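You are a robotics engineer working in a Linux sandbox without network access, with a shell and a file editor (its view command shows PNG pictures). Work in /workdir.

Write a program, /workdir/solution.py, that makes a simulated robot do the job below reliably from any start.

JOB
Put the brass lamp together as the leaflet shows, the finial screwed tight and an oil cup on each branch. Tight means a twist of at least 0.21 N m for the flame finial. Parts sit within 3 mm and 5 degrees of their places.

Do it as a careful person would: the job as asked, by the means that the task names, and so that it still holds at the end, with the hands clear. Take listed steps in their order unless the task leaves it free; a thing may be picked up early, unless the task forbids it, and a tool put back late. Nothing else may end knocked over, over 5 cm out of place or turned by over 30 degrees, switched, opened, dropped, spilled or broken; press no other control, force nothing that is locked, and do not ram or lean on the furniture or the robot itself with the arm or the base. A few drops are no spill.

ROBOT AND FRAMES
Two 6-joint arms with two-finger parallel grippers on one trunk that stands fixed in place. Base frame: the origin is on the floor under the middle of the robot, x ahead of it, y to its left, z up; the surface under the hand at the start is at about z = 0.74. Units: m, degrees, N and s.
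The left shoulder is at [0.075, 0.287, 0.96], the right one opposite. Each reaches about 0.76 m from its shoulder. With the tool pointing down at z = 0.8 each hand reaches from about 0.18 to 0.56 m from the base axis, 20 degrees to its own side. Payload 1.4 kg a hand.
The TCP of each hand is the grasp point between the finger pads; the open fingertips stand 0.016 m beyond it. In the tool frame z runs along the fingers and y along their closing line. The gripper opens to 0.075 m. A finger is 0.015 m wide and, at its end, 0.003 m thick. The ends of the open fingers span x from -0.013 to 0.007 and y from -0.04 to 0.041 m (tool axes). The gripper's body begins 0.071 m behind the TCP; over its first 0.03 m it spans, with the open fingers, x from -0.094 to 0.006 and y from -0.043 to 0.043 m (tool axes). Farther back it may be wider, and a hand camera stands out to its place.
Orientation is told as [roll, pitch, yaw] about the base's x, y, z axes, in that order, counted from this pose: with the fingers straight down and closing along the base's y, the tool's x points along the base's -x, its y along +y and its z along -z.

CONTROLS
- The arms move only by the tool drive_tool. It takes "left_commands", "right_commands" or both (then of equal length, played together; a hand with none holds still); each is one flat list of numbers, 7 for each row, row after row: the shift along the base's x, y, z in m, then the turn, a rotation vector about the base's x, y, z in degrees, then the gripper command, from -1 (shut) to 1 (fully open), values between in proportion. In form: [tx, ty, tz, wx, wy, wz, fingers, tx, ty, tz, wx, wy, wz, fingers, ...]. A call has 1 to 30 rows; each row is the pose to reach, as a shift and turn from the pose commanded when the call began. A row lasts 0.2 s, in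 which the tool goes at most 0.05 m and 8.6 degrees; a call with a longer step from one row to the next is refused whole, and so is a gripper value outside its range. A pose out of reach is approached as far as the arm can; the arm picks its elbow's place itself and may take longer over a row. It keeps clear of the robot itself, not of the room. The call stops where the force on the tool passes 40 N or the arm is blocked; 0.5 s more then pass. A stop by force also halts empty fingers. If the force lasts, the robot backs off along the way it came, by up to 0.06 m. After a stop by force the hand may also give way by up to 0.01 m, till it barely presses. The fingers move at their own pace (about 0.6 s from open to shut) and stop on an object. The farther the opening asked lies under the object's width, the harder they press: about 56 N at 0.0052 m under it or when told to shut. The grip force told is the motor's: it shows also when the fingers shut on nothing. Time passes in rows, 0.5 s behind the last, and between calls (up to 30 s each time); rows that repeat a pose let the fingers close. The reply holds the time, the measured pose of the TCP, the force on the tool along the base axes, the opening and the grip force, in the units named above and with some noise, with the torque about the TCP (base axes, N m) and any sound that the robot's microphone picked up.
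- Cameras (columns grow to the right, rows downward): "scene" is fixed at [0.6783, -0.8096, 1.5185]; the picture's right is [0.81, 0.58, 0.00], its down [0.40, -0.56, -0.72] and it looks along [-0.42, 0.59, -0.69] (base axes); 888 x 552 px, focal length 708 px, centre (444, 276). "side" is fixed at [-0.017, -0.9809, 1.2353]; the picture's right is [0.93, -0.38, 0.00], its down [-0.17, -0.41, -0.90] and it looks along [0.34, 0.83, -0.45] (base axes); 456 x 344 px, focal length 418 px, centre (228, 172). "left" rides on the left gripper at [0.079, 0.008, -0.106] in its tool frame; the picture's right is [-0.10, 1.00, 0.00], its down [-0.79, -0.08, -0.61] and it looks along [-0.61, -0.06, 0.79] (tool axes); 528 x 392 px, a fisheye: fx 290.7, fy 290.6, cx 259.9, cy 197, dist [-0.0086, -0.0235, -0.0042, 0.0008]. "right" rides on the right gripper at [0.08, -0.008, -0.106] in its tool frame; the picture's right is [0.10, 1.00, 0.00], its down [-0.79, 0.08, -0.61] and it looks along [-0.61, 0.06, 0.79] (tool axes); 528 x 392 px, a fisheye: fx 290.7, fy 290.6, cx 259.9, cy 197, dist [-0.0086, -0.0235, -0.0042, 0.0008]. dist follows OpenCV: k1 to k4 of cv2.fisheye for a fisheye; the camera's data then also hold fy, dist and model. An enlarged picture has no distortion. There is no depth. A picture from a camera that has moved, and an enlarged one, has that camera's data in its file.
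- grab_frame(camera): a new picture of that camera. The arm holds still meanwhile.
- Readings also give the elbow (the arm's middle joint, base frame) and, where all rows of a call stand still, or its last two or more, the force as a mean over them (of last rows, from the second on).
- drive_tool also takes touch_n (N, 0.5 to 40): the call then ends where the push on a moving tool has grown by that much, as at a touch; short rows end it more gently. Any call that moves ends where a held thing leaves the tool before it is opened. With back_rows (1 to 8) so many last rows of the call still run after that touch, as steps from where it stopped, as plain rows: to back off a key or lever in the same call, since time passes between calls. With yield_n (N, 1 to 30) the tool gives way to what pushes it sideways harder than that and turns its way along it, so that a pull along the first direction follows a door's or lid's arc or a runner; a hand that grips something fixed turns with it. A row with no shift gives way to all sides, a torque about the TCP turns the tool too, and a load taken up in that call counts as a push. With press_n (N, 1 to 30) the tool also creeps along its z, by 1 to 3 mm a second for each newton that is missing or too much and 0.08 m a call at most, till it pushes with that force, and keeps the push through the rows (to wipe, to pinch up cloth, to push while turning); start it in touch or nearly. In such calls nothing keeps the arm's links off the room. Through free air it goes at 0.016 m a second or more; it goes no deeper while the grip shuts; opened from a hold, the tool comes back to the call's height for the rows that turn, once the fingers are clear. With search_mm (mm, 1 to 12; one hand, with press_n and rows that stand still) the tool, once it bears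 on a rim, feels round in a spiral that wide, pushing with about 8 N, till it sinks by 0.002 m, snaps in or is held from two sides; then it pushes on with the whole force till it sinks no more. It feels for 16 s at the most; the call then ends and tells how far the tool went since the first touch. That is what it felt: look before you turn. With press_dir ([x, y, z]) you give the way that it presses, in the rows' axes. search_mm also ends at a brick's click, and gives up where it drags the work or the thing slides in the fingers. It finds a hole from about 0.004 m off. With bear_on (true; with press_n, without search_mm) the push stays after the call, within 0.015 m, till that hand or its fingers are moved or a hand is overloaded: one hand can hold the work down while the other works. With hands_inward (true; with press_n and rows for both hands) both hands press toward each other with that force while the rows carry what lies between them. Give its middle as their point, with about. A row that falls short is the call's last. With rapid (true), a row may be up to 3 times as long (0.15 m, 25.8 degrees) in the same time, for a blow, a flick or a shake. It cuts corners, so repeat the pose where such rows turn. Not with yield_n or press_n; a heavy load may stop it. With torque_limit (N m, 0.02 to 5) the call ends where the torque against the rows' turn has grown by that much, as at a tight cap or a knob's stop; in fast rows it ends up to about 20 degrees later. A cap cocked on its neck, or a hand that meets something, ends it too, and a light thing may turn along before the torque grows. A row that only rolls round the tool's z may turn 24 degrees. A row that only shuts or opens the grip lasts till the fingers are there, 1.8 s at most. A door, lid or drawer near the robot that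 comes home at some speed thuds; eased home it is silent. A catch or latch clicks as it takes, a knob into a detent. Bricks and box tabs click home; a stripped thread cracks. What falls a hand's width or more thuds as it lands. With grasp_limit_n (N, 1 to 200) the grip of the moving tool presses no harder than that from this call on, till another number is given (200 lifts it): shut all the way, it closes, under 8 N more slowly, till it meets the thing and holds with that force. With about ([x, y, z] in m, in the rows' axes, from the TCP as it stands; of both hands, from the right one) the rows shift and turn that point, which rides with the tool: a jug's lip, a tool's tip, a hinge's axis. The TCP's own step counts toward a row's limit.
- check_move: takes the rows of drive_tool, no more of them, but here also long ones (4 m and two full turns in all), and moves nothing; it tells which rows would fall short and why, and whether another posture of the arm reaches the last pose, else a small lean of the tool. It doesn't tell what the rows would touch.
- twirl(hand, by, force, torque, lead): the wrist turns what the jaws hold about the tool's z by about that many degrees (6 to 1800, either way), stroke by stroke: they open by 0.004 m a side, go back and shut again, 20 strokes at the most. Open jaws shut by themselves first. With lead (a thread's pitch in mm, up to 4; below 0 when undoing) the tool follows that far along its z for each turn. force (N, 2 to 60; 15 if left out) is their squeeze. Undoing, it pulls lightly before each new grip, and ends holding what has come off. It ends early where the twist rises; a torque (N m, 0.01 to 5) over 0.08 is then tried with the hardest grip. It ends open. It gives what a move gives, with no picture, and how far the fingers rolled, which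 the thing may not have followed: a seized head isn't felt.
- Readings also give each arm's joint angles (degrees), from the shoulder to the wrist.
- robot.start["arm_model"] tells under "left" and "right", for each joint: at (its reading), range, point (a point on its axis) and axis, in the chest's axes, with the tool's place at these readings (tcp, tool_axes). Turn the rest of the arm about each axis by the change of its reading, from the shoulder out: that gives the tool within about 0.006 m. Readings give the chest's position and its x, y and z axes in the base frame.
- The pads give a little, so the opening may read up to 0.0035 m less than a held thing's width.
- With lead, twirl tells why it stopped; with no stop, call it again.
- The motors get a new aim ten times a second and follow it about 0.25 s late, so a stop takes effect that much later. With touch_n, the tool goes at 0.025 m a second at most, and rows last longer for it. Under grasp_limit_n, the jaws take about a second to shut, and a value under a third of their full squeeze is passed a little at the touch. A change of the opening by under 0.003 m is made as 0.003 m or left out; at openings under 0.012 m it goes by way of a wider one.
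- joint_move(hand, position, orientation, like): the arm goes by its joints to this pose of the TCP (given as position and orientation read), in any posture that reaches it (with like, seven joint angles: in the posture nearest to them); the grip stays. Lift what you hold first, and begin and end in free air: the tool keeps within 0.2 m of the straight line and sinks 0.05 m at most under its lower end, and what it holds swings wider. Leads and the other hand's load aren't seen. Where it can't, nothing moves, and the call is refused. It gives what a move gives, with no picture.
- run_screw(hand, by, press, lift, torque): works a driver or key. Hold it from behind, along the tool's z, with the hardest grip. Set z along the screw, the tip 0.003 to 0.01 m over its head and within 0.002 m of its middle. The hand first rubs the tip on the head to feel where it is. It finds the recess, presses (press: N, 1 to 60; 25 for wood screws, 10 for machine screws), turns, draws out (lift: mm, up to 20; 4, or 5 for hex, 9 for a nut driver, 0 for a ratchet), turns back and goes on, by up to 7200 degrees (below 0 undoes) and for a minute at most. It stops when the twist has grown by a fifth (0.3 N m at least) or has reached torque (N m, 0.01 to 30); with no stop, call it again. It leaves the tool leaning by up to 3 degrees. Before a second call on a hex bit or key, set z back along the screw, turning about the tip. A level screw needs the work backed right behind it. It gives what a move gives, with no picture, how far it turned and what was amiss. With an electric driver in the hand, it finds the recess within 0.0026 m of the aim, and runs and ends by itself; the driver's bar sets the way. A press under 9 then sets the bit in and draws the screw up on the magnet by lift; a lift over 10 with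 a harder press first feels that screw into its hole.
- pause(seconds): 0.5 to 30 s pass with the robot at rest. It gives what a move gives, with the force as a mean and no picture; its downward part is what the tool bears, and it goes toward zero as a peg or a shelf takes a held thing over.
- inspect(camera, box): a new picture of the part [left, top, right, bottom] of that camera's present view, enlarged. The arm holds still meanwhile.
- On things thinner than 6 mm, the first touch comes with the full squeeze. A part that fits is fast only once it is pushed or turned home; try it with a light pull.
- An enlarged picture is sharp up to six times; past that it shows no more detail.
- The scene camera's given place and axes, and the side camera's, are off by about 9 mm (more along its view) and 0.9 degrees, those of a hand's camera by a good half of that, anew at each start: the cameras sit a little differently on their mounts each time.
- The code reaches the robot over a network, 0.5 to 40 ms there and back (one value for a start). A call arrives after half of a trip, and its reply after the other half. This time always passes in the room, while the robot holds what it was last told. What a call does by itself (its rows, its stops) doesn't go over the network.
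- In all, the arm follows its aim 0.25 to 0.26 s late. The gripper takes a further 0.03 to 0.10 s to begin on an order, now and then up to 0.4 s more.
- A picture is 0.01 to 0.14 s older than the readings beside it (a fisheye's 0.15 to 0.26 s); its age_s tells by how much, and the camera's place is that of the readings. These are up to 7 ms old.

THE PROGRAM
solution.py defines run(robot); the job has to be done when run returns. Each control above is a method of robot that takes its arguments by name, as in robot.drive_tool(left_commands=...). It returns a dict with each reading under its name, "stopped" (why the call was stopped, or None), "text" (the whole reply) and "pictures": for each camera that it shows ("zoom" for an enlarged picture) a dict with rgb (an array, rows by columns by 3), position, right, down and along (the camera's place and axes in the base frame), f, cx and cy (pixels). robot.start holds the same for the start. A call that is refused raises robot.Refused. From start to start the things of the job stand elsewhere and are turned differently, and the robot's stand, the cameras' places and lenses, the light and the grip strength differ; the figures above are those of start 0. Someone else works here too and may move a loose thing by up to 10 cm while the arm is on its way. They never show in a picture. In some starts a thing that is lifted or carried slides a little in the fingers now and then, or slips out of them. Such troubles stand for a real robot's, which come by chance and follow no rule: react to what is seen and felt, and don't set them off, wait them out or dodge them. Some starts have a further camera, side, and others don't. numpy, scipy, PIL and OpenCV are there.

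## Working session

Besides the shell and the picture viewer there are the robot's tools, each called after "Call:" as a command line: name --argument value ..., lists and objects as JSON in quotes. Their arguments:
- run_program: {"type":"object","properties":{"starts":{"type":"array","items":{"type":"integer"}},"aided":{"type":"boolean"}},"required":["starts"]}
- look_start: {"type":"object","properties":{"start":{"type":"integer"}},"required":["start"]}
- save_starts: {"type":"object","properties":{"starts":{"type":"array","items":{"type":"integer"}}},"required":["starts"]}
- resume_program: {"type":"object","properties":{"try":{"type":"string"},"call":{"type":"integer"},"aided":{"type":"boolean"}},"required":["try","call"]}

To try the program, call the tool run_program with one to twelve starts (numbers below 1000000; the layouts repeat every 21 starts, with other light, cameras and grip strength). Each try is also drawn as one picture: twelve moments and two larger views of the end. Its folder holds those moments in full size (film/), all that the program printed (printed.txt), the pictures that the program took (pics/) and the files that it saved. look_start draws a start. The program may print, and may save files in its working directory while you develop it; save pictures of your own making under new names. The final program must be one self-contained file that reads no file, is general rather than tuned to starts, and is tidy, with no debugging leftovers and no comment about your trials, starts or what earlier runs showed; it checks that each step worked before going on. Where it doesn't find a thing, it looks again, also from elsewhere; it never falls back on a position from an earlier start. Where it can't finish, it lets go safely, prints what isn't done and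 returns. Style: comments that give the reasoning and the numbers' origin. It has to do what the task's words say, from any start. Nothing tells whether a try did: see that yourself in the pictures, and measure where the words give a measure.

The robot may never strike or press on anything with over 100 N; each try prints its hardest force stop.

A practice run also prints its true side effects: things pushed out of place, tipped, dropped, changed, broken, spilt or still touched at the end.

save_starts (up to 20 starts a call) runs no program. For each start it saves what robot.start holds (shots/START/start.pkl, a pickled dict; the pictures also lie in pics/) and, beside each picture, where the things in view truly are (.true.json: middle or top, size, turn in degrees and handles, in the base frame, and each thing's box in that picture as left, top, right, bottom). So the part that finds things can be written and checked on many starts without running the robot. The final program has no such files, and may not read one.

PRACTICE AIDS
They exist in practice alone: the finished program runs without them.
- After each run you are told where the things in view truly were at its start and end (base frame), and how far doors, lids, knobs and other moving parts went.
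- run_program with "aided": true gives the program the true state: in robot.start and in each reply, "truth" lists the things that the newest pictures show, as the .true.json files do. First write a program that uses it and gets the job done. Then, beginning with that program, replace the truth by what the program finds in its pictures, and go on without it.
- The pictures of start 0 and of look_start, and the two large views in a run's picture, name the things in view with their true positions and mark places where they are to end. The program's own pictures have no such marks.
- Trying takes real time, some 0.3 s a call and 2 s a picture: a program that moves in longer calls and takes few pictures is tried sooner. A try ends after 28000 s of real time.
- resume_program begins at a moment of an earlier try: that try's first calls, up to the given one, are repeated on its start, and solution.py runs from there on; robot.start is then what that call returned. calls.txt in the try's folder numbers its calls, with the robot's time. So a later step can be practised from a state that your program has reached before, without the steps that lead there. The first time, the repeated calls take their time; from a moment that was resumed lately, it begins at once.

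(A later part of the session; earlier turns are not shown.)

```bash
cd /workdir; cat src/belief.py src/arm.py src/bench.py
```

```text
from models import *


# --- What is known of every pose, and how well ---------------------------------------------------------------

def doubt(shift, degrees, axes=np.eye(3)):
    """Covariance of a pose from its doubts (m, degrees) along the given axes."""
    C = np.zeros((6, 6))
    C[:3, :3] = axes * np.square(shift) @ axes.T
    C[3:, 3:] = axes * np.square(np.radians(degrees)) @ axes.T
    return C


def lever(r):
    """How the small motion (shift, turn) of one point shows at another, r away on the same body."""
    J = np.eye(6)
    J[:3, 3:] = [[0, r[2], -r[1]], [-r[2], 0, r[0]], [r[1], -r[0], 0]]
    return J


def difference(T, base):
    return np.concatenate([T[:3, 3] - base[:3, 3], rotvec(T[:3, :3] @ base[:3, :3].T)])


def nudged(T, x):
    return pose(rot(x[3:]) @ T[..., :3, :3], T[..., :3, 3] + x[:3])


class Belief:
    """One Kalman filter over the cameras, the arms' errors and the parts.

    A picture only tells where a thing is against its camera. The filter shares each such reading out, so
    that a look at a known part also corrects the arm that carries the camera."""

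    def __init__(self):
        self.members, self.cov = [], np.zeros((0, 0))

    def enrol(self, member, size):
        self.members.append(member)
        self.cov = np.pad(self.cov, (0, size))
        return slice(len(self.cov) - size, len(self.cov))

    def against(self, frame, other, at):
        """How the frame moves against the other (or the room) at a point, for each unknown."""
        return frame.motion(at) - (other.motion(at) if other else 0)

    def spread(self, frame, other, at):
        H = self.against(frame, other, at)
        return H @ self.cov @ H.T

    def learn(self, frame, other, T, A, b):
        """Take in a reading: near the pose T, the frame's log likelihood has slope b and curvature A."""
        seen = inv(other.T) @ T
        moved = np.zeros(len(self.cov))
        for _ in range(3):
            H = self.against(frame, other, frame.T[:3, 3])
            gain = self.cov @ H.T @ np.linalg.inv(np.eye(6) + A @ H @ self.cov @ H.T)
            step = gain @ (b + A @ (difference(other.T @ seen, frame.T) + H @ moved)) - moved
            moved += step
            for member in self.members:
                member.nudge(step[member.index])
        self.cov = self.cov - gain @ A @ H @ self.cov
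        self.cov = (self.cov + self.cov.T) / 2


class Frame:
    """A pose that rides on a parent frame, or stands in the room."""

    def __init__(self, belief, T, cov, parent=None):
        self.belief, self.index = belief, belief.enrol(self, 6)
        self.put(T, cov, parent)

    @property
    def T(self):
        return self.parent.T @ self.local if self.parent else self.local

    def axes(self):
        return np.kron(np.eye(2), self.parent.T[:3, :3] if self.parent else np.eye(3))

    def put(self, T, cov, parent=None):
        """Forget the past: the frame is at T with that doubt, both in base axes."""
        self.parent, self.local = parent, inv(parent.T) @ T if parent else T.copy()
        self.belief.cov[self.index] = self.belief.cov[:, self.index] = 0
        self.loosen(cov)

    def loosen(self, cov):
        self.belief.cov[self.index, self.index] += self.axes().T @ cov @ self.axes()

    def nudge(self, x):
        self.local = nudged(self.local, x)

    def motion(self, at):
        J = self.parent.motion(at) if self.parent else np.zeros((6, len(self.belief.cov)))
        J[:, self.index] = lever(at - self.T[:3, 3]) @ self.axes()
        return J
from edges import *


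# --- The arms ------------------------------------------------------------------------------------------------

# N, going by how far each part bends the arm
WEIGHT = {'dish': 1.8, 'stout': 1.45, 'ring': 3.0, 'slim': 1.2, 'branch': 1.0, 'bowl': 1.9, 'bead': 0.65, 'finial': 0.8, 'cup': 0.7}


def finger_balls():
    """Balls that fill one finger, as x, y, z, radius in m, with y counted from the middle of the shut jaws."""
    cuts = np.array(DIMS['finger'])[::-1]
    balls = []
    for z in (14.8, 12.5, 9.5, 6, 2, -3, -9, -16, -24, -33, -43, -53):
        front, back, gap, thick = (np.interp(z, cuts[:, 0], cuts[:, k]) for k in range(1, 5))
        r = thick / 2
        count = int((front - back - 2 * r) / max(3, 1.6 * r)) + 2
        balls += [(x, gap + r, z, r) for x in np.linspace(front - r, back + r, count)]
    return np.array(balls) / 1000


FINGER_BALLS = finger_balls()
# The rails and the motor of the gripper, then the camera on its stalk; the task gives the outer measures.
PALM_BALLS = np.array([(x, y, -72, 15) for x in (-81, -56, -31, -6) for y in (-35, -12, 12, 35)]
                      + [(-44, 0, z, 36) for z in (-108, -138, -168)] + [(-82, 0, -105, 20)]
                      + [(x, 0, -117, 10) for x in (0, 16, 32, 48, 64)] + [(85, 0, -115, 20)]) / 1000
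TIPS = np.tile(FINGER_BALLS[:, 2] > -0.03, 2)
SHUT_BALLS = np.vstack([FINGER_BALLS, FINGER_BALLS * [1, -1, 1, 1], PALM_BALLS])
JAW = np.r_[np.repeat([0.5, -0.5], len(FINGER_BALLS)), np.zeros(len(PALM_BALLS))]


def hand_balls(T, width):
    """Centres and radii of the gripper's balls at given poses and openings: the two fingers first."""
    return apply(T, SHUT_BALLS[:, :3]) + (np.asarray(width)[..., None] * JAW)[..., None] * T[..., None, :3, 1], SHUT_BALLS[:, 3]


def link_balls(side, q):
    """Centres and radii of balls round the links, sized from pictures of the robot."""
    _, points, axes = forward(side, q)
    _, shoulder, elbow, knuckle, wrist, _ = np.moveaxis(points, -2, 0)
    balls = [(wrist, 0.042), (wrist - 0.065 * axes[..., 4, :], 0.046), (knuckle, 0.052), (elbow, 0.058)]
    balls += [(elbow + (knuckle - elbow) * t, 0.05) for t in (0.2, 0.4, 0.6, 0.8)]
    balls += [(shoulder + (elbow - shoulder) * t, r) for t, r in ((0, 0.055), (0.27, 0.044), (0.52, 0.042), (0.77, 0.042))]
    return np.stack([c for c, _ in balls], -2), np.array([r for _, r in balls])


def shaded(eye, X, centres, radii):
    """Which of the points the balls hide from the eye."""
    ray, C = X - eye, centres - eye
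    t = np.clip(ray @ C.T / (ray * ray).sum(1)[:, None], 0, 1)
    return (norm(ray[:, None] * t[..., None] - C) < radii).any(1)


def home_for(side, eye):
    """A place to wait at, over the rod's height and out to the arm's own side, that hides little from the eye."""
    s, homes = -MIRROR[side], []
    work = np.array([(x, y, TABLE + z) for x in np.arange(0.33, 0.72, 0.04) for y in np.arange(-0.45, 0.46, 0.04)
                     for z in np.arange(0, 0.01 + 0.2 * (np.hypot(x - 0.48, y) < 0.1), 0.03)])
    for x, y, z, azimuth, tilt in ((0.29, 0.47, 1.02, 35, 25), (0.3, 0.47, 1.2, 35, 60), (0.08, 0.58, 1.02, 88, 25),
                                   (0.25, 0.52, 1.3, 50, 85)):
        T = pose(tilted(azimuth * s, tilt), [x, y * s, z])
        hidden = shaded(eye, work, *hand_balls(T, 0.075)) | shaded(eye, work, *link_balls(side, inverse(side, T)[0]))
        homes.append((hidden.mean() + 0.015 * len(homes), T))
    return min(homes, key=lambda home: home[0])[1]


def between(poses, shift, degrees):
    """The way from the first pose through the others, in steps of at most that shift (m) and turn."""
    rows = []
    for here, ahead in zip(poses, poses[1:]):
        step = difference(ahead, here)
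        count = int(max(norm(step[:3]) / shift, np.degrees(norm(step[3:])) / degrees)) + 1
        rows += [nudged(here, step * k / count) for k in range(1, count + 1)]
    return rows


class Arm:
    """One arm: its motion, and its true tool pose T as the filter's correction of the reading."""
    # Doubts of the joints' zeros, of the gripper's seat on the wrist, and of the sag and play that change as
    # the arm moves. The task puts the whole at some millimetres and 2 to 6 degrees.
    ZEROS, SEAT, PLAY = np.radians(0.8), doubt(0.004, 3), doubt(0.001, 0.25)
    # Degrees by which each link is measured to trail its aim. In the first joint, which no weight holds to one
    # side, part of that is backlash: the readings do not show it, though it is 2.5 mm at the tool.
    FRICTION, BACKLASH = np.array([0.27, 0.23, 0.23, 0.22, 0.16, 0.15]), 0.15
    STIFFNESS = np.radians([80, 80, 80, 10, 10, 10])    # N m a degree, measured: 3 N bend the arm by 0.02 m
    SAG = np.array([0.5, 0.7, 0.7, 1.5, 1.2, 0.8])      # the most degrees that this leaves unexplained

    def __init__(self, bench, side):
        self.bench, self.side = bench, side
        self.index, self.errors = bench.belief.enrol(self, 18), np.zeros(18)
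        self.loose = slice(self.index.stop - 6, self.index.stop)
        self.mistrust(1)
        self.read = self.command = read_pose(bench.robot.start, side)
        self.swivel = inverse(side, self.read)[0][0]
        self.note(bench.robot.start)
        self.opening, self.sag, self.working = self.width, np.zeros(6), 0.0
        self.held = self.pad = self.span = None
        self.home = home_for(side, np.array(bench.robot.start['pictures']['scene']['position']))
        self.lens = View(bench.robot.start['pictures'][side])
        self.camera = Frame(bench.belief, self.lens.read, doubt(0.0045, 0.3), self)

    def basis(self, q):
        """How each of the errors moves the tool at these joint angles."""
        T, points, axes = forward(self.side, q)
        return np.hstack([np.vstack([np.cross(axes, T[:3, 3] - points).T, axes.T]),
                          np.kron(np.eye(2), T[:3, :3]), np.eye(6)])

    def nudge(self, x):
        self.errors = self.errors + x
        self.zeros, self.seat = np.degrees(self.errors[:6]), nudged(np.eye(4), self.errors[6:12])
        self.T = self.posed(self.q)

    def motion(self, at):
        J = np.zeros((6, len(self.bench.belief.cov)))
        J[:, self.index] = lever(at - self.T[:3, 3]) @ self.slopes
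        return J

    def mistrust(self, share):
        """Add a share of the doubt that there is about the arm's errors at the start."""
        blocks = np.eye(6) * self.ZEROS ** 2, self.SEAT, self.PLAY
        self.bench.belief.cov[self.index, self.index] += share * sum(np.kron(np.diag(k), C) for k, C in zip(np.eye(3), blocks))

    def loosen(self, cov):
        self.bench.belief.cov[self.loose, self.loose] += cov

    def note(self, reply):
        """Take in a reading. What was learned of the sag and play fades over about 0.1 m or 30 degrees."""
        self.width, self.force = reply[self.side + '_grip_width'], np.array(reply[self.side + '_contact_force'])
        self.twist = reply[self.side + '_ft_torque'][2]
        self.q = inverse(self.side, read_pose(reply, self.side))[0]
        self.q[0] = self.swivel = np.clip(self.swivel, self.q[0] - self.BACKLASH, self.q[0] + self.BACKLASH)
        before, self.read = self.read, forward(self.side, self.q)[0]
        self.slopes = self.basis(self.q)
        moved = difference(self.read, before)
        moved = norm(moved[:3]) / 0.1 + norm(moved[3:]) / 0.5
        kept = np.exp(-moved)
        self.bench.belief.cov[self.loose] *= kept
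        self.bench.belief.cov[:, self.loose] *= kept
        backlash = self.slopes[:, 0] * np.radians(self.BACKLASH) * (min(moved / 0.01, 1) * 0.3 + 0.5 * (1 - kept))
        self.loosen((1 - kept ** 2) * self.PLAY + np.outer(backlash, backlash))
        self.nudge(np.r_[np.zeros(12), (kept - 1) * self.errors[12:]])

    def reach(self, T):
        """Joint readings and room left for true tool poses."""
        return inverse(self.side, nudged(T, -self.errors[12:]) @ inv(self.seat), self.zeros)

    def posed(self, q):
        """True tool poses for joint readings."""
        return nudged(forward(self.side, q + self.zeros)[0] @ self.seat, self.errors[12:])

    def balls(self, q=None, width=None):
        """Centres and radii of the balls of the hand and the links, now or at given joint angles."""
        hand = hand_balls(self.T if q is None else self.posed(q), self.width if width is None else width)
        links = link_balls(self.side, self.q if q is None else q)
        return np.concatenate([hand[0], links[0]], -2), np.r_[hand[1], links[1]]

    def droop(self, q):
        """Degrees by which the joints give under the part in the hand, or the twist that it works against."""
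        T, points, axes = forward(self.side, q)
        torque = self.working * UP
        if self.holds():
            middle = apply(T @ self.held.frame.local, self.held.shape.centre)
            torque = WEIGHT[self.held.kind] * np.cross(UP, middle[..., None, :] - points)
        return (axes * torque).sum(-1) / self.STIFFNESS

    def unbent(self):
        """The commanded pose at which the arm would stand as it does, if it touched nothing."""
        return forward(self.side, self.q - self.sag - self.droop(self.q))[0]

    def send(self, rows, **options):
        """One call of the drive, through the poses."""
        bench, steps = self.bench, np.array([difference(T, self.command) for T in rows])
        grip = np.full(len(rows), np.clip(self.opening / 0.0375 - 1, -1, 1))
        order = {self.side + '_commands': np.column_stack([steps[:, :3], np.degrees(steps[:, 3:]), grip]).ravel().tolist()}
        # A row that falls short would move the commanded pose without a word, so the robot is asked first.
        if np.abs(steps).max() > 0.005 and any('short' in key for key in bench.call('check_move', **order)):
            log('SHORT', bench.robot.last['text'], len(rows), self.q, inverse(self.side, rows[-1]))  # DEV
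            raise Trouble(f'the {self.side} arm would fall short')
        reply = bench.call('drive_tool', **order, **options)
        for arm in bench.arms:
            arm.note(reply)
        self.command = self.unbent() if reply['stopped'] else rows[-1]
        if reply['stopped']:
            raise Trouble(f'the {self.side} arm was stopped: {reply["stopped"]}')

    def play(self, poses, **options):
        """Command the poses in turn, in rows that keep within 0.05 m and 8.6 degrees, and come to rest:
        the arm trails by 0.25 s, and a picture may be as much older than its readings."""
        rows = between([self.command, *poses], 0.045, 7.5)
        rows += rows[-1:] * 2
        while rows:
            turns = [norm(difference(T, self.command)[3:]) for T in rows[:30]]
            count = np.argmax(np.append(turns, np.inf) > 2.5)
            self.send(rows[:count], **options)
            rows = rows[count:]
        for _ in range(2):
            behind = difference(self.unbent(), self.command)
            if norm(behind[:3]) < 0.025 and norm(behind[3:]) < 0.12:
                return
            log('astray', self.side, behind * 1000, self.force, self.q)  # DEV
            self.send([self.command] * 5)
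        raise Trouble(f'the {self.side} arm is held up')

    def steer(self, q, free=True):
        """Go through the postures, each joint aimed ahead by its friction and above by its sag.

        The sag is learned only in free air; in touch, what the tool falls short by tells the push."""
        way = np.clip(np.diff(q, axis=0, prepend=[self.q]) / 0.15, -1, 1)
        aims = q - self.sag - self.droop(q) + self.FRICTION * way
        aims[:, 2] = np.maximum(aims[:, 2], 23)     # the elbow is straight at 14 degrees
        for swivel in q[:, 0]:
            self.swivel = np.clip(self.swivel, swivel - self.BACKLASH, swivel + self.BACKLASH)
        self.play(forward(self.side, aims)[0])
        if free:
            behind = self.q - aims[-1] - self.droop(self.q)
            DEV.bend(self, behind, way[-1], len(q))  # DEV
            trust = (0.8 if len(q) > 4 else 0.4) * (np.abs(way[-1]) == 1)
            self.sag += trust * (behind + self.FRICTION * way[-1] - self.sag)
            self.sag = np.clip(np.clip(self.sag, behind - 2 * self.FRICTION, behind + 2 * self.FRICTION), -self.SAG, self.SAG)

    def follow(self, poses, pace=0.015, free=True):
        """Go straight from one true pose to the next, at most pace (m) in a row."""
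        q, room = self.reach(np.array(between([self.T, *poses], pace, 330 * pace)))
        if room.min() < min(-1, room[0]):
            raise Trouble(f'a pose is out of the {self.side} arm\'s reach')
        self.steer(q, free)

    def settle(self, T, within, tries=4):
        """Go to a pose close by, and again if the tool is not within so many m of it.

        A tool that stays well off touches something: what it falls short by is then no sag to be learned."""
        sag, misses = self.sag.copy(), [np.inf]
        for _ in range(tries):
            error = difference(T, self.T)
            if norm(error[:3]) < within and norm(error[3:]) < 0.008 + within * 4:
                return
            self.follow([T])
            misses.append(norm(difference(T, self.T)[:3]))
            if misses[-1] > max(0.003, 0.75 * misses[-2]):
                self.sag = sag
                log('      blocked', difference(T, self.T) * 1000, self.force)  # DEV
                return
            log('      settle', difference(T, self.T) * 1000, self.sag * 10)  # DEV

    def holds(self):
        """Whether the fingers still stand about as far apart as when they took the thing."""
        return self.held is not None and self.width > 0.6 * self.span

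    def slipped(self, cov):
        """Allow for the held part having moved round the pinch."""
        J = lever(self.held.T[:3, 3] - apply(self.T, self.pad))
        self.held.frame.loosen(J @ cov @ J.T)

    def relax(self):
        """Stop pushing: aim the arm at where it is."""
        self.working = 0.0
        self.steer(self.q[None], free=False)

    def grip(self, opening, force=None):
        """Set the opening; with a force, shut on a thing."""
        if opening and self.holds():
            raise Trouble(f'the {self.side} hand is not free')
        self.opening = opening
        self.play([self.command], **({'grasp_limit_n': force} if force else {}))
from space import *


# --- The parts, the cameras, and looking at the one with the other -------------------------------------------

ORDER = ['dish', 'stout', 'ring', 'slim', *['branch'] * 4, 'bowl', 'bead', 'finial', *['cup'] * 4]     # the leaflet's
ROD = 0.219         # height of the rod's tip
# Height at which each part sits on the rod: the foot's neck, then the parts' own heights added up.
LEVELS = {'dish': 0.0405, 'stout': 0.0605, 'ring': 0.1005, 'slim': 0.1185, 'bowl': 0.1685, 'bead': 0.1945,
          'finial': 0.2085}
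STACK = ['foot', *LEVELS]
PEGS = {'branch': 0.016, 'cup': 0.009}      # length of a branch's tenon, and of its pin
# How each kind can rest on the table: the upward direction in its own axes and the height of its origin (mm).
UPRIGHT = ((0, 0, 1), 0)
RESTS = {kind: [UPRIGHT] for kind in ('foot', 'dish', 'stout', 'ring', 'slim', 'bowl', 'bead', 'cup')}
RESTS['branch'] = [((0.06, 1, 0), 6.6), ((0.06, -1, 0), 6.6), ((-0.36, 0, 0.93), 17), ((0.06, 0, 1), 17)]
RESTS['finial'] = [((0.22, 0.954, -0.2), 14.8), ((-0.22, 0.954, -0.2), 14.8)]
PUT_WAYS = {'branch': 3, 'finial': 1}    # how many of these are steady enough to put a part down in
LYING, TEETER = ('branch', 'finial'), doubt(0.0007, 2)      # these rest less surely than on a flat foot
ROUND = ('foot', 'dish', 'stout', 'slim', 'bead')     # these look alike however they are turned
SYMMETRY = {'ring': 90, 'bowl': 72, 'cup': 72}        # and these after so many degrees
# How a part may come to lie after a fall, worked out from its shape.
FALLEN = {'dish': [((0, 0, -1), 20)], 'bowl': [((0, 0, -1), 26)], 'ring': [((0, 0, -1), 18), ((1, 0, 0), 29)],
          'stout': [((1, 0, 0), 19.4), ((0.9, 0, 0.45), 9.5), ((0.9, 0, -0.45), 27.4)], 'slim': [((1, 0, 0), 13.2)],
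          'bead': [((1, 0, 0), 14.9)], 'cup': [((0, 0, -1), 28), ((0.95, 0, 0.31), 12)], 'finial': [UPRIGHT, ((0, 0.98, -0.2), 13)]}
FIXTURES = ('leaflet', 'block')


def laid(kind, rest, R, place):
    """Poses of a part at rest in one of its ways, turned by R, with its middle over a place on the table."""
    up, height = unit(rest[0]), rest[1] / 1000
    R = R @ rot(unit(np.cross(up, UP) + [1e-9, 0, 0]) * np.radians(angle(up, UP)))
    return pose(R, (place - R @ SHAPE[kind].centre) * [1, 1, 0] + [0, 0, TABLE + height])


def resting(shift, degrees):
    """Doubt of a thing that lies on a level face: free to slide and to turn, but not to rise or lean."""
    return doubt([shift, shift, 0.0002], [0.15, 0.15, degrees])


class Thing:
    """A part of the lamp: loose on the table, held by an arm, or fitted to another part."""

    def __init__(self, bench, kind, T, cov):
        self.kind, self.shape = kind, SHAPE[kind]
        self.fitted, self.seen, self.lost = False, False, True
        self.failures, self.place, self.origin = [], None, T
        self.frame = Frame(bench.belief, T, cov)
        self.shapes = [self.shape, SHAPE['rod']] if kind == 'foot' else [self.shape]

    @property
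    def T(self):
        return self.frame.T

    @property
    def centre(self):
        return apply(self.T, self.shape.centre)

    def skin(self):
        return apply(self.T, np.vstack([shape.skin() for shape in self.shapes]))

    def failed(self, arm, grips):
        """A cost for the grips that are like one that has failed with this arm."""
        cost = np.zeros(len(grips))
        for who, G in self.failures:
            apart = norm(grips[:, :3, :3].reshape(-1, 9) - G[:3, :3].ravel()) + norm(grips[:, :3, 3] - G[:3, 3]) / 0.03
            cost += (who is arm) * 1.2 * np.exp(-apart / 0.6)
        return cost

    def load(self):
        """A thinned-out skin, in the axes of the hand that holds the thing."""
        points = self.shape.skin()
        return apply(self.frame.local, points[::len(points) // 80 + 1])


class Bench:
    """The robot, and all that it knows of the table."""

    def __init__(self, robot):
        self.robot, self.belief = robot, Belief()
        self.things, self.clutter = [], np.zeros((0, 3))
        self.arms = [Arm(self, side) for side in SIDES]
        # The side camera is left out: it is not always there, and too far off to tell small parts apart.
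        self.lenses = {name: View(robot.start['pictures'][name]) for name in ('scene', *SIDES)}
        T = self.lenses['scene'].read       # the task: off by about 9 mm, more along the view, and 0.9 degrees
        self.cameras = {'scene': Frame(self.belief, T, doubt([0.008, 0.008, 0.016], 0.8, T[:3, :3]))}
        self.cameras.update({arm.side: arm.camera for arm in self.arms})
        self.aimed = self.tight = self.checked = False      # the steps of the job that add no part

    def other(self, arm):
        return self.arms[arm is self.arms[0]]

    def fitted(self, kind):
        return [thing for thing in self.things if thing.kind == kind and thing.fitted]

    def loose(self, kind):
        return [thing for thing in self.things if thing.kind == kind and not thing.fitted]

    def lost(self):
        return [thing for thing in self.things if thing.lost and thing.kind not in FIXTURES]

    def call(self, control, **arguments):
        try:
            return getattr(self.robot, control)(**arguments)
        except self.robot.Refused as refusal:
            raise Trouble(f'{control} was refused: {refusal}') from refusal

    def snap(self, name, at=None, radius=0.0):
        """A camera's whole picture, or an enlarged one of a ball round a point; None if that is out of sight."""
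        view = None
        if at is None:
            view = View(self.call('grab_frame', camera=name)['pictures'][name])
        else:
            lens, P = self.lenses[name], apply(inv(self.cameras[name].T), at)
            middle, half = lens.project(P), max(radius / norm(P) * lens.f, lens.h / 12)
            if angle(P, UP) < 56 and (middle > 8).all() and (middle < [lens.w - 8, lens.h - 8]).all():
                low, high = np.maximum(middle - half, 0), np.minimum(middle + half, [lens.w, lens.h])
                box = [int(v) for v in (*low, *high)]
                view = View(self.call('inspect', camera=name, box=box)['pictures']['zoom'])
        if view:
            view.camera, view.name = self.cameras[name], name
        return view

    def screen(self, camera, but=None, fingers=True, arms=None, margin=0.0005):
        """A test of which points the arms, and the parts but one, hide from a camera."""
        solids = [(shape, inv(t.T), margin) for t in self.things if t is not but and not t.lost for shape in t.shapes]
        balls = [np.zeros((0, 4))]
        for arm in self.arms if arms is None else arms:
            centres, radii = arm.balls()
            own = camera is arm.camera
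            if fingers:
                solids += [(SHAPE[name], inv(arm.T @ pose(p=[0, sign * arm.width / 2, 0])), margin + 0.001 * (not own))
                           for name, sign in (('finger', 1), ('thumb', -1))]
            solids.append((SHAPE['palm'], inv(arm.T), 0.0))
            if not own:
                balls.append(np.column_stack([centres, radii])[len(TIPS) + 16:])
        balls = np.vstack(balls)

        def hidden(eye, X):
            out = shaded(eye, X, balls[:, :3], balls[:, 3])
            for shape, back, grown in solids:
                if not out.all():
                    out[~out] = shape.hides(apply(back, eye), apply(back, X[~out]), grown)
            return out
        hidden.solids = [([k for k in SHAPE if SHAPE[k] is s][0], b, m) for s, b, m in solids]  # DEV
        return hidden

    def trace(self, view, thing, shape=None):
        """The thing's edges in a picture, as believed now."""
        cov = self.belief.spread(thing.frame, view.camera, thing.T[:3, 3])
        return Trace(view, view.camera.T, shape or thing.shape, thing.T, cov, self.screen(view.camera, thing))

    def accept(self, trace, frame):
        self.belief.learn(frame, trace.view.camera, trace.T, trace.A, trace.b)

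    def waver(self, thing, shift, degrees):
        """Add doubt to the hands and to a thing: it may move in the fingers, or turn and shift with what carries it."""
        for arm in self.arms:
            arm.loosen(doubt(shift / 2, shift * 110))
        if thing.frame.parent in self.arms:
            return thing.frame.parent.slipped(doubt(shift * 0.7, degrees))
        for part in self.things:
            if part is thing or part.kind == 'ring' and thing.kind in PEGS and thing.frame.parent:
                part.frame.loosen(resting(0, degrees * (part.kind not in ROUND)))
        root = thing.frame
        while root.parent:
            root = root.parent
        root.loosen(resting(shift / 2, 0))

    def measure(self, view, thing, shape=None, need=0.6):
        """Fit the thing in a picture and learn from it. True if it is there, False if not, None if hidden."""
        trace = self.trace(view, thing, shape) if view else None
        if not trace or not trace.draw() or trace.share < 0.2:
            return None
        holder = thing.frame.parent if thing.frame.parent in self.arms else None
        before, best, nearest, draw = self.belief.cov, None, trace, np.random.default_rng(0)
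        # The filter may be too sure: the lamp can shift, and a part can slide or swing in the fingers. The
        # wider the doubt that a match needs, the better it has to be.
        levels = [(0, 0, 0), (0.002, 2, 0.08), (0.006, 8, 0.16)] + [(0.006, 20, 0.17)] * 2 * bool(holder)
        for level, (shift, degrees, toll) in enumerate(levels):
            self.belief.cov, starts = before.copy(), []
            self.waver(thing, shift, degrees)
            if holder and shift:
                swings = draw.normal(0, np.radians(degrees) * np.array([0.6, 1.2, 0.6]), (level + 1, 3)) @ holder.T[:3, :3].T
                starts = [about(apply(holder.T, holder.pad), R) @ nearest.T for R in rot(np.vstack([swings, -swings]))]
            trace = self.trace(view, thing, shape).search(starts)
            nearest = max(nearest, trace, key=lambda fit: fit.quality)
            show(trace, (thing.kind if shape is not SHAPE['tip'] else 'tip') + '+' * bool(shift), need + toll)  # DEV
            if trace.worth - toll > (best[0] if best else need):
                best = trace.worth - toll, trace, self.belief.cov
            if best and best[0] > 0.74:
                break
        self.belief.cov = best[2] if best else before
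        if best:
            self.accept(best[1], thing.frame)
        return bool(best)

    def calibrate(self, arm):
        """Find the camera's true seat on the hand from the outlines of the fingers, at two openings."""
        good = 0
        for opening in (0.03, 0.06):
            arm.grip(opening)
            for view in (self.snap(arm.side), self.snap(arm.side, apply(arm.T, [0, 0, -0.005]), 0.055)):
                cov = self.belief.spread(arm, arm.camera, arm.T[:3, 3])
                trace = Trace(view, arm.camera.T, jaws(arm.width), arm.T, cov, self.screen(arm.camera, fingers=False))
                ray = unit(arm.T[:3, 3] - arm.camera.T[:3, 3])
                trace = trace.search([] if good else [shifted(arm.T, ray * d) for d in (-0.008, 0.008)])
                show(trace, 'jaws', 0.7)  # DEV
                if trace.worth > 0.7:
                    self.accept(trace, arm)
                    good += 1
        return good >= 3
```

```bash
cd /workdir; cat src/plan.py src/finding.py
```

```text
from grips import *


# --- Choosing arm, grip and seat -----------------------------------------------------------------------------

FAIR = 2.6      # a way that costs more is so tight or so stretched that a detour is worth looking for


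def cheapest(bound, surcharge, limit=np.inf, most=2400):
    """The least bound + surcharge and its place, the slow surcharge being worked out only where it may matter."""
    best, order = (limit, None), np.argsort(bound, axis=None)
    for start in range(0, min(order.size, most), 40):
        batch = order[start:start + 40]
        batch = batch[bound.flat[batch] < best[0] - 0.05]
        if not len(batch):
            break
        total = bound.flat[batch] + surcharge(*np.unravel_index(batch, bound.shape))
        if total.min() < best[0]:
            best = total.min(), np.unravel_index(batch[total.argmin()], bound.shape)
    return best


class Spots:
    """Poses on the table, to take a thing from or to put it down at.

    drop: how far the fingers may reach under the thing, which then falls that little way."""

    def __init__(self, poses, extra=0.0, ignore=(), drop=0.0):
        self.poses, self.extra, self.ignore, self.drop = poses, extra, ignore, drop

    def bound(self, arm, T, pad):
        cost = strain(arm, T)
        near = np.isfinite(cost)
        centres, radii = hand_balls(T[near], 0.04)
        low = (centres[..., 2] - radii - 0.004 * (SHUT_BALLS[:, 2] < -0.03)).min(-1) - TABLE
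        cost[near] += strain(arm, standoff(T[near], 0.04)) / 2 + np.where(low > 0.0008 - self.drop, np.maximum(-500 * low, 0), np.inf)
        return cost + self.extra

    def surcharge(self, space, T, pad, width):
        q = space.arm.reach(np.array([T, standoff(T, 0.02)]))[0]
        return crowding(space.clearance(q, opened(width), floor=0.005 + self.drop).min(0), 0.003)


class Seats:
    """Poses on the lamp that a part may go to, straight down from depth above; each on its holder."""

    def __init__(self, kind, holders, places, ignore=()):
        self.kind, self.holders, self.places, self.ignore = kind, holders, np.array(places), ignore
        self.depth = PEGS[kind] if kind in PEGS else ROD - LEVELS[kind]

    @property
    def poses(self):
        return np.array([holder.T for holder in self.holders]) @ self.places

    def rest(self, holder, place):
        """How a part comes to rest at a place, and the doubt of that. A branch droops by its tenon's play."""
        droop = turn([0, 1, 0], 3.0 * (self.kind == 'branch'))
        yaw = 0 if self.kind in ROUND else 1.5 if self.kind == 'branch' else 4
        return holder.T @ place @ pose(droop), doubt([0.0005, 0.0005, 0.0015], [1, 1, yaw])

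    def swing(self, T, pad):
        """Degrees by which the hand has to swing down round its pinch, lest the rod's tip meet the palm.

        The palm begins 0.056 m behind the pinch; from 66 degrees on, the rod passes in front of it."""
        over = TABLE + ROD + 0.006 - (T[..., 2, 3] + (T[..., 2, :3] * pad).sum(-1))
        need = np.minimum(np.degrees(np.arccos(0.056 / np.maximum(over, 0.056))), 66)
        return np.maximum(need - np.degrees(np.arctan2(-T[..., 2, 0], -T[..., 2, 2])), 0) * (need > 0) * (self.kind in LEVELS)

    def bound(self, arm, T, pad):
        swing = self.swing(T, pad)
        top, low = shifted(T, (self.depth + 0.02) * UP), strain(arm, swung(T, pad, swing))
        # A part that is let go on the rod before it is down slides the rest of the way: possible, but rough.
        low = np.where(swing > 0, np.minimum(low, 3) + np.maximum(swing - 16, 0) / 20, low)
        return (strain(arm, top) + low) * 0.7

    def surcharge(self, space, T, pad, width):
        top, low = shifted(T, self.depth * UP), swung(T, pad, self.swing(T, pad))
        gap = space.clearance(space.arm.reach(np.array([top, low]))[0], opened(width, 0.003))
        slides = self.swing(T, pad) > 0
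        return crowding(gap[0], 0.001) + np.minimum(crowding(gap[1], 0.001), np.where(slides, 2, np.inf))


def swung(T, pad, degrees):
    """The tool swung round the pinch, its camera's side going down."""
    R = turn([0, -1, 0], degrees)
    return T @ pose(R, pad - (R @ pad[..., None])[..., 0])


class Way:
    """The cheapest way to bring a thing from a pose on the table to one of the goal's poses."""

    def __init__(self, bench, thing, goal, start=None, limit=np.inf, most=1200):
        self.cost, self.arm = limit, None
        grips, table = Grips.of(thing.kind), Spots(thing.T if start is None else start)
        for arm in bench.arms:
            picks = table.poses @ grips.T
            first = grips.cost + table.bound(arm, picks, None) + thing.failed(arm, grips.T)
            usable = np.flatnonzero(np.isfinite(first))
            T, pads, widths = goal.poses @ grips.T[usable, None], grips.pad[usable], grips.width[usable]
            bound = first[usable, None] + goal.bound(arm, T, pads[:, None])
            space = Space(bench, arm, [thing, *goal.ignore], other=False)
            order = np.argsort(bound.min(1, initial=np.inf))[:most]
            for batch in np.split(order, range(40, len(order), 40)):
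                batch = batch[bound[batch].min(1, initial=np.inf) < self.cost - 0.05]
                if not len(batch):
                    break
                crowd = table.surcharge(space, picks[usable[batch]], None, widths[batch])
                cost, place = cheapest(bound[batch] + crowd[:, None], lambda i, j: goal.surcharge(
                    space, T[batch[i], j], pads[batch[i]], widths[batch[i]]), self.cost, 240)
                if place:
                    self.cost, self.arm, self.grip, self.seat = cost, arm, usable[batch[place[0]]], place[1]


def best_seat(bench, arm, goal):
    """The goal's cheapest pose for what the arm holds, as it truly sits in the fingers."""
    T, space = goal.poses @ inv(arm.held.frame.local), Space(bench, arm, other=False)
    place = cheapest(goal.bound(arm, T, arm.pad), lambda j: goal.surcharge(space, T[j], arm.pad, arm.width))[1]
    if not place:
        raise Trouble(f'the {arm.held.kind} cannot be placed as it is held')
    return place[0]
from moves import *


# --- Finding things ------------------------------------------------------------------------------------------

AREA = np.array([[0.15, -0.85], [0.9, 0.85]])       # the part of the table that is searched
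PLACES = np.array([(x, y, TABLE) for x in np.arange(0.26, 0.58, 0.015) for y in np.arange(-0.54, 0.55, 0.015)])  # in easy reach
LANDMARKS = ('foot', 'dish', 'bowl')
BAND = 0.004        # m: the strip round an outline that tells what a thing stands against


def on_level(view, px, height=0.0):
    """Where the rays of the pixels come down to that height over the table."""
    C = view.camera.T
    d = view.rays(px) @ C[:3, :3].T
    return C[:3, 3] + d * ((TABLE + height - C[2, 3]) / np.minimum(d[..., 2], -0.05))[..., None]


def pixels(view, points):
    return view.project(apply(inv(view.camera.T), points))


def tints(rgb):
    """How brassy, how red and how light a colour is, as logarithms, so that light and cast only shift them."""
    return np.stack([brassiness(rgb), np.log((rgb[..., 0] + 5) / (rgb[..., 1] + 5)), np.log(rgb[..., 1] + 5)])


class Chart:
    """What a picture shows where, going by its colours against those of the table."""

    def __init__(self, bench, view, table=None):
        self.bench, self.view, self.back = bench, view, inv(view.camera.T)
        colours = tints(view.level(0))
        if table is None:
            X = np.array([(x, y, TABLE) for x in np.arange(0.33, 0.65, 0.01) for y in np.arange(-0.6, 0.6, 0.01)])
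            found = np.array([self.at(c, X[~bench.screen(view.camera)(view.camera.T[:3, 3], X)]) for c in colours])
            table = np.median(np.c_[found[:, found[2] > 3], [0.08, 0.3, 4]], axis=1)
        self.table = table
        yellow, red, light = colours - table[:, None, None]
        # Measured against the table: brass is 0.6 yellower, the block 0.15 yellower and as much less red.
        self.brass, self.white, self.dark = yellow > 0.3, (light > 0.55) & (yellow < 0.2), np.clip(-light - 0.3, 0, 1)
        self.wood = np.clip(np.minimum(2 * yellow, yellow - red), -0.1, 0.3) * ~self.brass * ~self.white
        self.bare, self.paper = (np.abs(yellow) < 0.2) & (np.abs(red) < 0.13) & (np.abs(light) < 0.5), None

    def at(self, image, points):
        return sample(image, self.view.project(apply(self.back, points)))

    def open(self, step, margin=0.0025):
        """The pixels whose rays reach the table clear of the arms and of all things found, tried at every step-th."""
        view = self.view
        X = on_level(view, np.stack(np.meshgrid(np.arange(0, view.w, step), np.arange(0, view.h, step)), -1) + step // 2)
        free = ((X[..., :2] > AREA[0]) & (X[..., :2] < AREA[1])).all(-1)
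        hidden = self.bench.screen(view.camera, self.bench.loose('block')[0], margin=margin)
        free[free] = np.concatenate([~hidden(view.camera.T[:3, 3], part) for part in np.array_split(X[free], 16)])
        return np.repeat(np.repeat(free, step, 0), step, 1)[:view.h, :view.w]

    def remainder(self):
        """Blank out all that is accounted for. Unlike the floor, the leaflet is white with brass printed on it."""
        free, self.back = self.open(4, 0.003), inv(self.view.camera.T)
        self.white, self.wood, self.dark = self.white * free, self.wood * free, self.dark * free
        ink = self.brass & free & (cv2.blur(self.white.astype(np.float32), (15, 15)) > 0.4)
        self.paper = self.white * np.minimum(cv2.blur(ink.astype(np.float32), (71, 71)) / 0.02, 1)
        self.paper -= 0.7 * (free & ~self.white & ~self.brass)
        return self


def stencils(kind):
    """Groups of points on and round the block or the leaflet, each with the colour it should or should not have."""
    def patch(xs, ys, z):
        return np.array([(x, y, z) for x in xs for y in ys]) / 1000

    if kind == 'block':     # its four holes stand in a row, 45 mm apart
        across, along, holes = np.linspace(-36, 36, 4), np.linspace(-84, 84, 7), np.linspace(-67.5, 67.5, 4)
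        rim = [patch(*side, 9) for s in (1, -1) for side in (([64 * s], along), (across, [110 * s]))]
        return [(patch(across, along, 18), 'wood', 4), (np.vstack(rim), 'wood', -3),
                (patch([-30, -25], np.r_[holes - 2, holes + 2], 18), 'dark', 1), (patch([-27], [-45, 0, 45], 18), 'dark', -1)]
    lean, along, up = turn([0, 1, 0], 30), np.linspace(-200, 200, 11), (20, 45, 70)
    return [(np.vstack([patch([0], along, z) for z in (12, 70, 140)]) @ lean.T, 'paper', 2),
            (patch([0], along, 10) @ lean.T, 'paper', 0.7), (patch([-6, -16], along, 0), 'white', -0.7),
            *((np.vstack([patch([0], [204 * s], z) for z in up]) @ lean.T, 'paper', 0.25) for s in (1, -1)),
            *((np.vstack([patch([0], [218 * s], z) for z in up]) @ lean.T, 'white', -0.15) for s in (1, -1))]


def find_fixture(thing, charts, nearest):
    """Try the block or the leaflet at all places beyond an x and at all turns, then ever more finely."""
    places = np.array([(x, y, TABLE) for x in np.arange(nearest, 0.9, 0.02) for y in np.arange(-0.6, 0.6, 0.02)])
    poses = pose(turn(UP, np.arange(-180, 180, 15.0) / (1 if thing.kind == 'block' else 6))[:, None], places).reshape(-1, 4, 4)
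    draw = np.random.default_rng(0)
    for scatter in (0.01, 0.007, 0.004, 0.002, 0.001, 0):
        score = sum(weight * np.concatenate([chart.at(getattr(chart, colour), apply(part, points)).mean(1)
                                             for part in np.array_split(poses, 10)])
                    for chart in charts for points, colour, weight in stencils(thing.kind))
        poses = np.repeat(poses[np.argsort(-score)[:250]], 30, 0)
        poses = poses @ pose(turn(UP, draw.normal(0, 400 * scatter, len(poses))), draw.normal(0, scatter, (len(poses), 3)) * [1, 1, 0])
    log('fixture', thing.kind, score.max(), poses[0][:3, 3] * 100, heading(poses[0][:3, 0]))  # DEV
    if score.max() > 1:     # about what one clear view gives
        thing.frame.put(poses[0], resting(0.005, 2))
        thing.lost = False


def settle_on(bench, view, guesses, need):
    """Fit each guess (thing, pose, doubt, bonus) and keep the best, if it is good enough."""
    best, before = (need, None), [(thing, thing.T) for thing, *_ in guesses]
    for thing, T, cov, bonus in guesses:
        thing.frame.put(T, cov)
        # The guess is made from this very picture, so the camera's own doubt matters only for the table's place.
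        table = bench.belief.spread(thing.frame, view.camera, T[:3, 3])
        trace = Trace(view, view.camera.T, thing.shape, T, table, bench.screen(view.camera, thing))
        if trace.refine((0.005, 0.003)) > need - 0.25:
            trace.refine((0.002, 0.001))
        if trace.worth + bonus > best[0] - 0.12:
            trace = trace.polished()
        if trace.share > 0.45 and trace.worth + bonus > best[0]:
            best = trace.worth + bonus, thing, trace, cov
        log('      guess', thing.kind, T[2, :3], heading(T[:3, 0]), bonus, trace.worth, trace.share)  # DEV
    for thing, T in before:
        thing.frame.put(T, resting(0.01, 10))
    if best[1]:
        _, thing, trace, cov = best
        show(trace, thing.kind + '!', 0)  # DEV
        thing.frame.put(trace.guess, cov + resting(0.1, 0))
        bench.accept(trace, thing.frame)
        thing.lost = False
        DEV.found(bench, thing, view)  # DEV
    return bool(best[1])


def identify(bench, chart, at):
    """Tell which lost part makes the brass round a point of an enlarged picture, by its outline, and place it."""
    view, found = chart.view, []
    scale = norm(at - view.camera.T[:3, 3]) / view.f / 0.0012        # shrunk to 1.2 mm a pixel
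    image = cv2.resize((2 * chart.brass - 1).astype(np.float32) * chart.open(6), None, fx=scale, fy=scale, interpolation=cv2.INTER_AREA)
    pad, middle = 70, pixels(view, at)
    image, band = np.pad(image, pad), np.ones((2 * int(BAND / 0.0012) + 1,) * 2, np.uint8)
    for kind in {thing.kind for thing in bench.lost()}:
        thing = min((t for t in bench.lost() if t.kind == kind), key=lambda t: norm(t.centre - at))
        shape, mine = thing.shape, []
        for rest in RESTS[kind] + FALLEN.get(kind, []) * thing.seen:
            period = 360 if abs(rest[0][2]) < 1 or kind in LYING else SYMMETRY.get(kind, 1)
            for R in turn(UP, np.arange(0, period, 6.0 if period == 72 else 12.0)):
                height = apply(laid(kind, rest, R, at), shape.centre)[2] - TABLE
                px = pixels(view, apply(laid(kind, rest, R, on_level(view, middle, height)), shape.pts)) * scale
                corner = px.min(0) - len(band)
                px = ((px - corner) * 16).astype(np.int32)
                inside = np.zeros(px.max(0)[::-1] // 16 + len(band), np.uint8)
                for hull in shape.hulls:
                    cv2.fillConvexPoly(inside, cv2.convexHull(px[hull]), 1, cv2.LINE_8, 4)
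                around = cv2.dilate(inside, band) - inside
                if all(np.less(inside.shape, image.shape)):
                    kernel = (inside / inside.sum() - 0.6 * around / around.sum()).astype(np.float32)
                    _, score, _, place = cv2.minMaxLoc(cv2.matchTemplate(image, kernel, cv2.TM_CCORR))
                    place = on_level(view, middle + (np.array(place) - pad - corner) / scale, height)
                    loose = rest != UPRIGHT
                    cov = resting(0.003, 6 * (period > 1)) + doubt(0.0015, 5) * loose
                    # A part's underside has fewer marks to miss than its top, so it has to fit clearly better.
                    mine.append((thing, laid(kind, rest, R, place), cov, 0.3 * (score - 1.5) - 0.05 * (rest not in RESTS[kind])))
        found += sorted(mine, key=lambda guess: -guess[3])[:8]
    found = sorted(found, key=lambda guess: -guess[3])[:16]
    return settle_on(bench, view, [guess for guess in found if guess[3] > max(found[0][3] - 0.1, -0.22)], 0.62)


def review(bench, chart):
    """Give up as lost any loose part that should show in the picture and does not."""
    view = chart.view
    for thing in bench.things:
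        if not (thing.lost or thing.fitted or thing.kind in FIXTURES or thing.frame.parent):
            X = thing.skin()[::10]
            X = X[chart.at(view.rgb.max(2), X) > 0]
            X = X[~bench.screen(view.camera, thing, margin=0.004)(view.camera.T[:3, 3], X)]
            thing.lost = len(X) > 0.06 * len(thing.skin()) and chart.at(chart.brass, X).mean() < 0.3
            if thing.lost: log('MISSING', thing.kind, view.name, thing.centre * 100)  # DEV


def anchor(bench, camera):
    """Correct a camera's pose by a few things that are known; false if it stays too unsure to go by.

    While it is unsure, only things that are too large to be mistaken will do."""
    def sure(thing):
        return np.trace(bench.belief.spread(thing.frame, bench.cameras[camera], thing.centre)[:3, :3]) < 0.012 ** 2

    known = sorted((t for t in bench.things if not t.lost and t.kind not in FIXTURES), key=lambda t: -t.shape.radius)
    if not any(thing.kind in LANDMARKS for thing in known):
        for thing in known:
            thing.lost = True
        return True
    marks = 0
    for thing in known:
        if marks < 4 and (thing.kind in LANDMARKS or sure(thing)):
            marks += bool(glance(bench, camera, thing, 0.7))
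    log('SURVEY', camera, marks)  # DEV
    return marks > 0 or sure(known[0])


def survey(bench, camera):
    """Look for all lost parts in one camera's view. Gives its chart in a list, if it could be used."""
    if not anchor(bench, camera):
        return []
    view = bench.snap(camera)
    chart = Chart(bench, view)
    review(bench, chart)
    left = chart.brass & chart.open(3)
    for _ in range(30):
        count, labels, stats, middles = cv2.connectedComponentsWithStats(left.astype(np.uint8))
        at = on_level(view, middles, 0.012)
        size = norm(at - view.camera.T[:3, 3]) / view.f
        area = stats[:, 4] * size ** 2 * (np.arange(count) > 0)
        k = area.argmax()
        if area[k] < 0.00015 or not bench.lost():
            break
        blob = labels == k
        around = (cv2.dilate(blob.astype(np.uint8), np.ones((9, 9))) > 0) & ~blob
        # Brass with white all round it is printed on the leaflet, or lies beyond the table.
        zoom = chart.white[around].mean() < 0.5 and bench.snap(camera, at[k], norm(stats[k, 2:4]) * size[k] / 2 + 0.012)
        log('   blob', at[k] * 100, area[k] * 1e6, bool(zoom))  # DEV
        if zoom and DEV.dump: DEV.keep(bench, zoom, chart.table, at[k])  # DEV
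        if zoom and identify(bench, Chart(bench, zoom, chart.table), at[k]):
            x, y = np.nonzero(left.T)
            left[y, x] = ~bench.screen(view.camera, bench.loose('block')[0], margin=0.0025)(
                view.camera.T[:3, 3], on_level(view, np.column_stack([x, y])))
        else:
            left &= ~blob
    DEV.keep(bench, view)  # DEV
    return [chart]


# Poses of the left hand from which its camera overlooks the table: x, y, azimuth and tilt. They are
# 0.28 m over the table, so 0.06 m over the rod, and at the right they are mirrored.
LOOKOUTS = [(0.32, 0.13, -20, 15), (0.31, 0.45, 30, 12), (0.46, 0.2, 0, 22), (0.45, 0.47, 15, 20), (0.24, 0.25, -50, 12)]


def look_from(bench, arm, x, y, azimuth, tilt):
    s = -MIRROR[arm.side]
    try:
        park(bench, bench.other(arm))
        arm.grip(0.075)
        travel(bench, arm, pose(tilted(azimuth * s, tilt), [x, y * s, 1.02]))
    except Trouble:     # wherever the hand has got to, it sees something
        arm.relax()
    return survey(bench, arm.side)


def find_all(bench):
    """Find whatever part is lost: in the scene camera's view, then from ever more places with the hands'."""
    if bench.lost():
        for arm in bench.arms:
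            park(bench, arm)
        survey(bench, 'scene')
    arms = sorted(bench.arms, key=lambda arm: sum(norm(SHOULDER[arm.side] - thing.centre) for thing in bench.lost()))
    for place in LOOKOUTS:
        for arm in arms:
            if bench.lost():
                look_from(bench, arm, *place)
            if bench.lost():
                survey(bench, 'scene')
    if bench.lost():
        raise Trouble('not found: ' + ', '.join(thing.kind for thing in bench.lost()))


def firm_ground(bench, charts):
    """The edges of a stretch that is surely table: between the parts and the patches that show its bare colour."""
    bare = np.any([chart.at(chart.bare, PLACES[:, None] + circle(0.025, 0, 12)).all(1) for chart in charts], 0)
    parts = [thing.centre for thing in bench.things if thing.kind not in FIXTURES]
    return ConvexHull(np.vstack([*parts, PLACES[bare]])[:, :2]).equations


def get_ready(bench):
    """Raise the hands, calibrate their cameras, and find all things. Till then the hands keep above the rod."""
    kinds = ['foot', *ORDER, *FIXTURES]
    bench.things = [Thing(bench, kind, pose(p=[0.45, 0, 0]), resting(0.1, 0)) for kind in kinds]
    for arm in bench.arms:
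        lean = turn(np.cross(arm.T[:3, 3] - SHOULDER[arm.side], UP), 15)
        arm.follow([pose(lean @ arm.T[:3, :3], [*arm.T[:2, 3], 1.02])])
    bench.clutter = np.array([(x, y, TABLE + ROD) for x in np.arange(0.2, 0.8, 0.02) for y in np.arange(-0.7, 0.7, 0.02)])
    for arm in bench.arms:
        park(bench, arm)
    for arm in bench.arms:
        bench.calibrate(arm)
    survey(bench, 'scene')
    charts = [chart.remainder() for arm in bench.arms for chart in look_from(bench, arm, *LOOKOUTS[0])]
    park(bench, bench.arms[1])
    charts += [chart.remainder() for chart in survey(bench, 'scene')]
    find_all(bench)
    foot, = bench.loose('foot')
    find_fixture(bench.loose('block')[0], charts, 0.25)
    find_fixture(bench.loose('leaflet')[0], charts, foot.T[0, 3] + 0.08)     # it stands behind the work
    foot.fitted, bench.clutter = True, np.zeros((0, 3))
    for thing in bench.things:
        thing.seen = True
    bench.ground = firm_ground(bench, charts)
```

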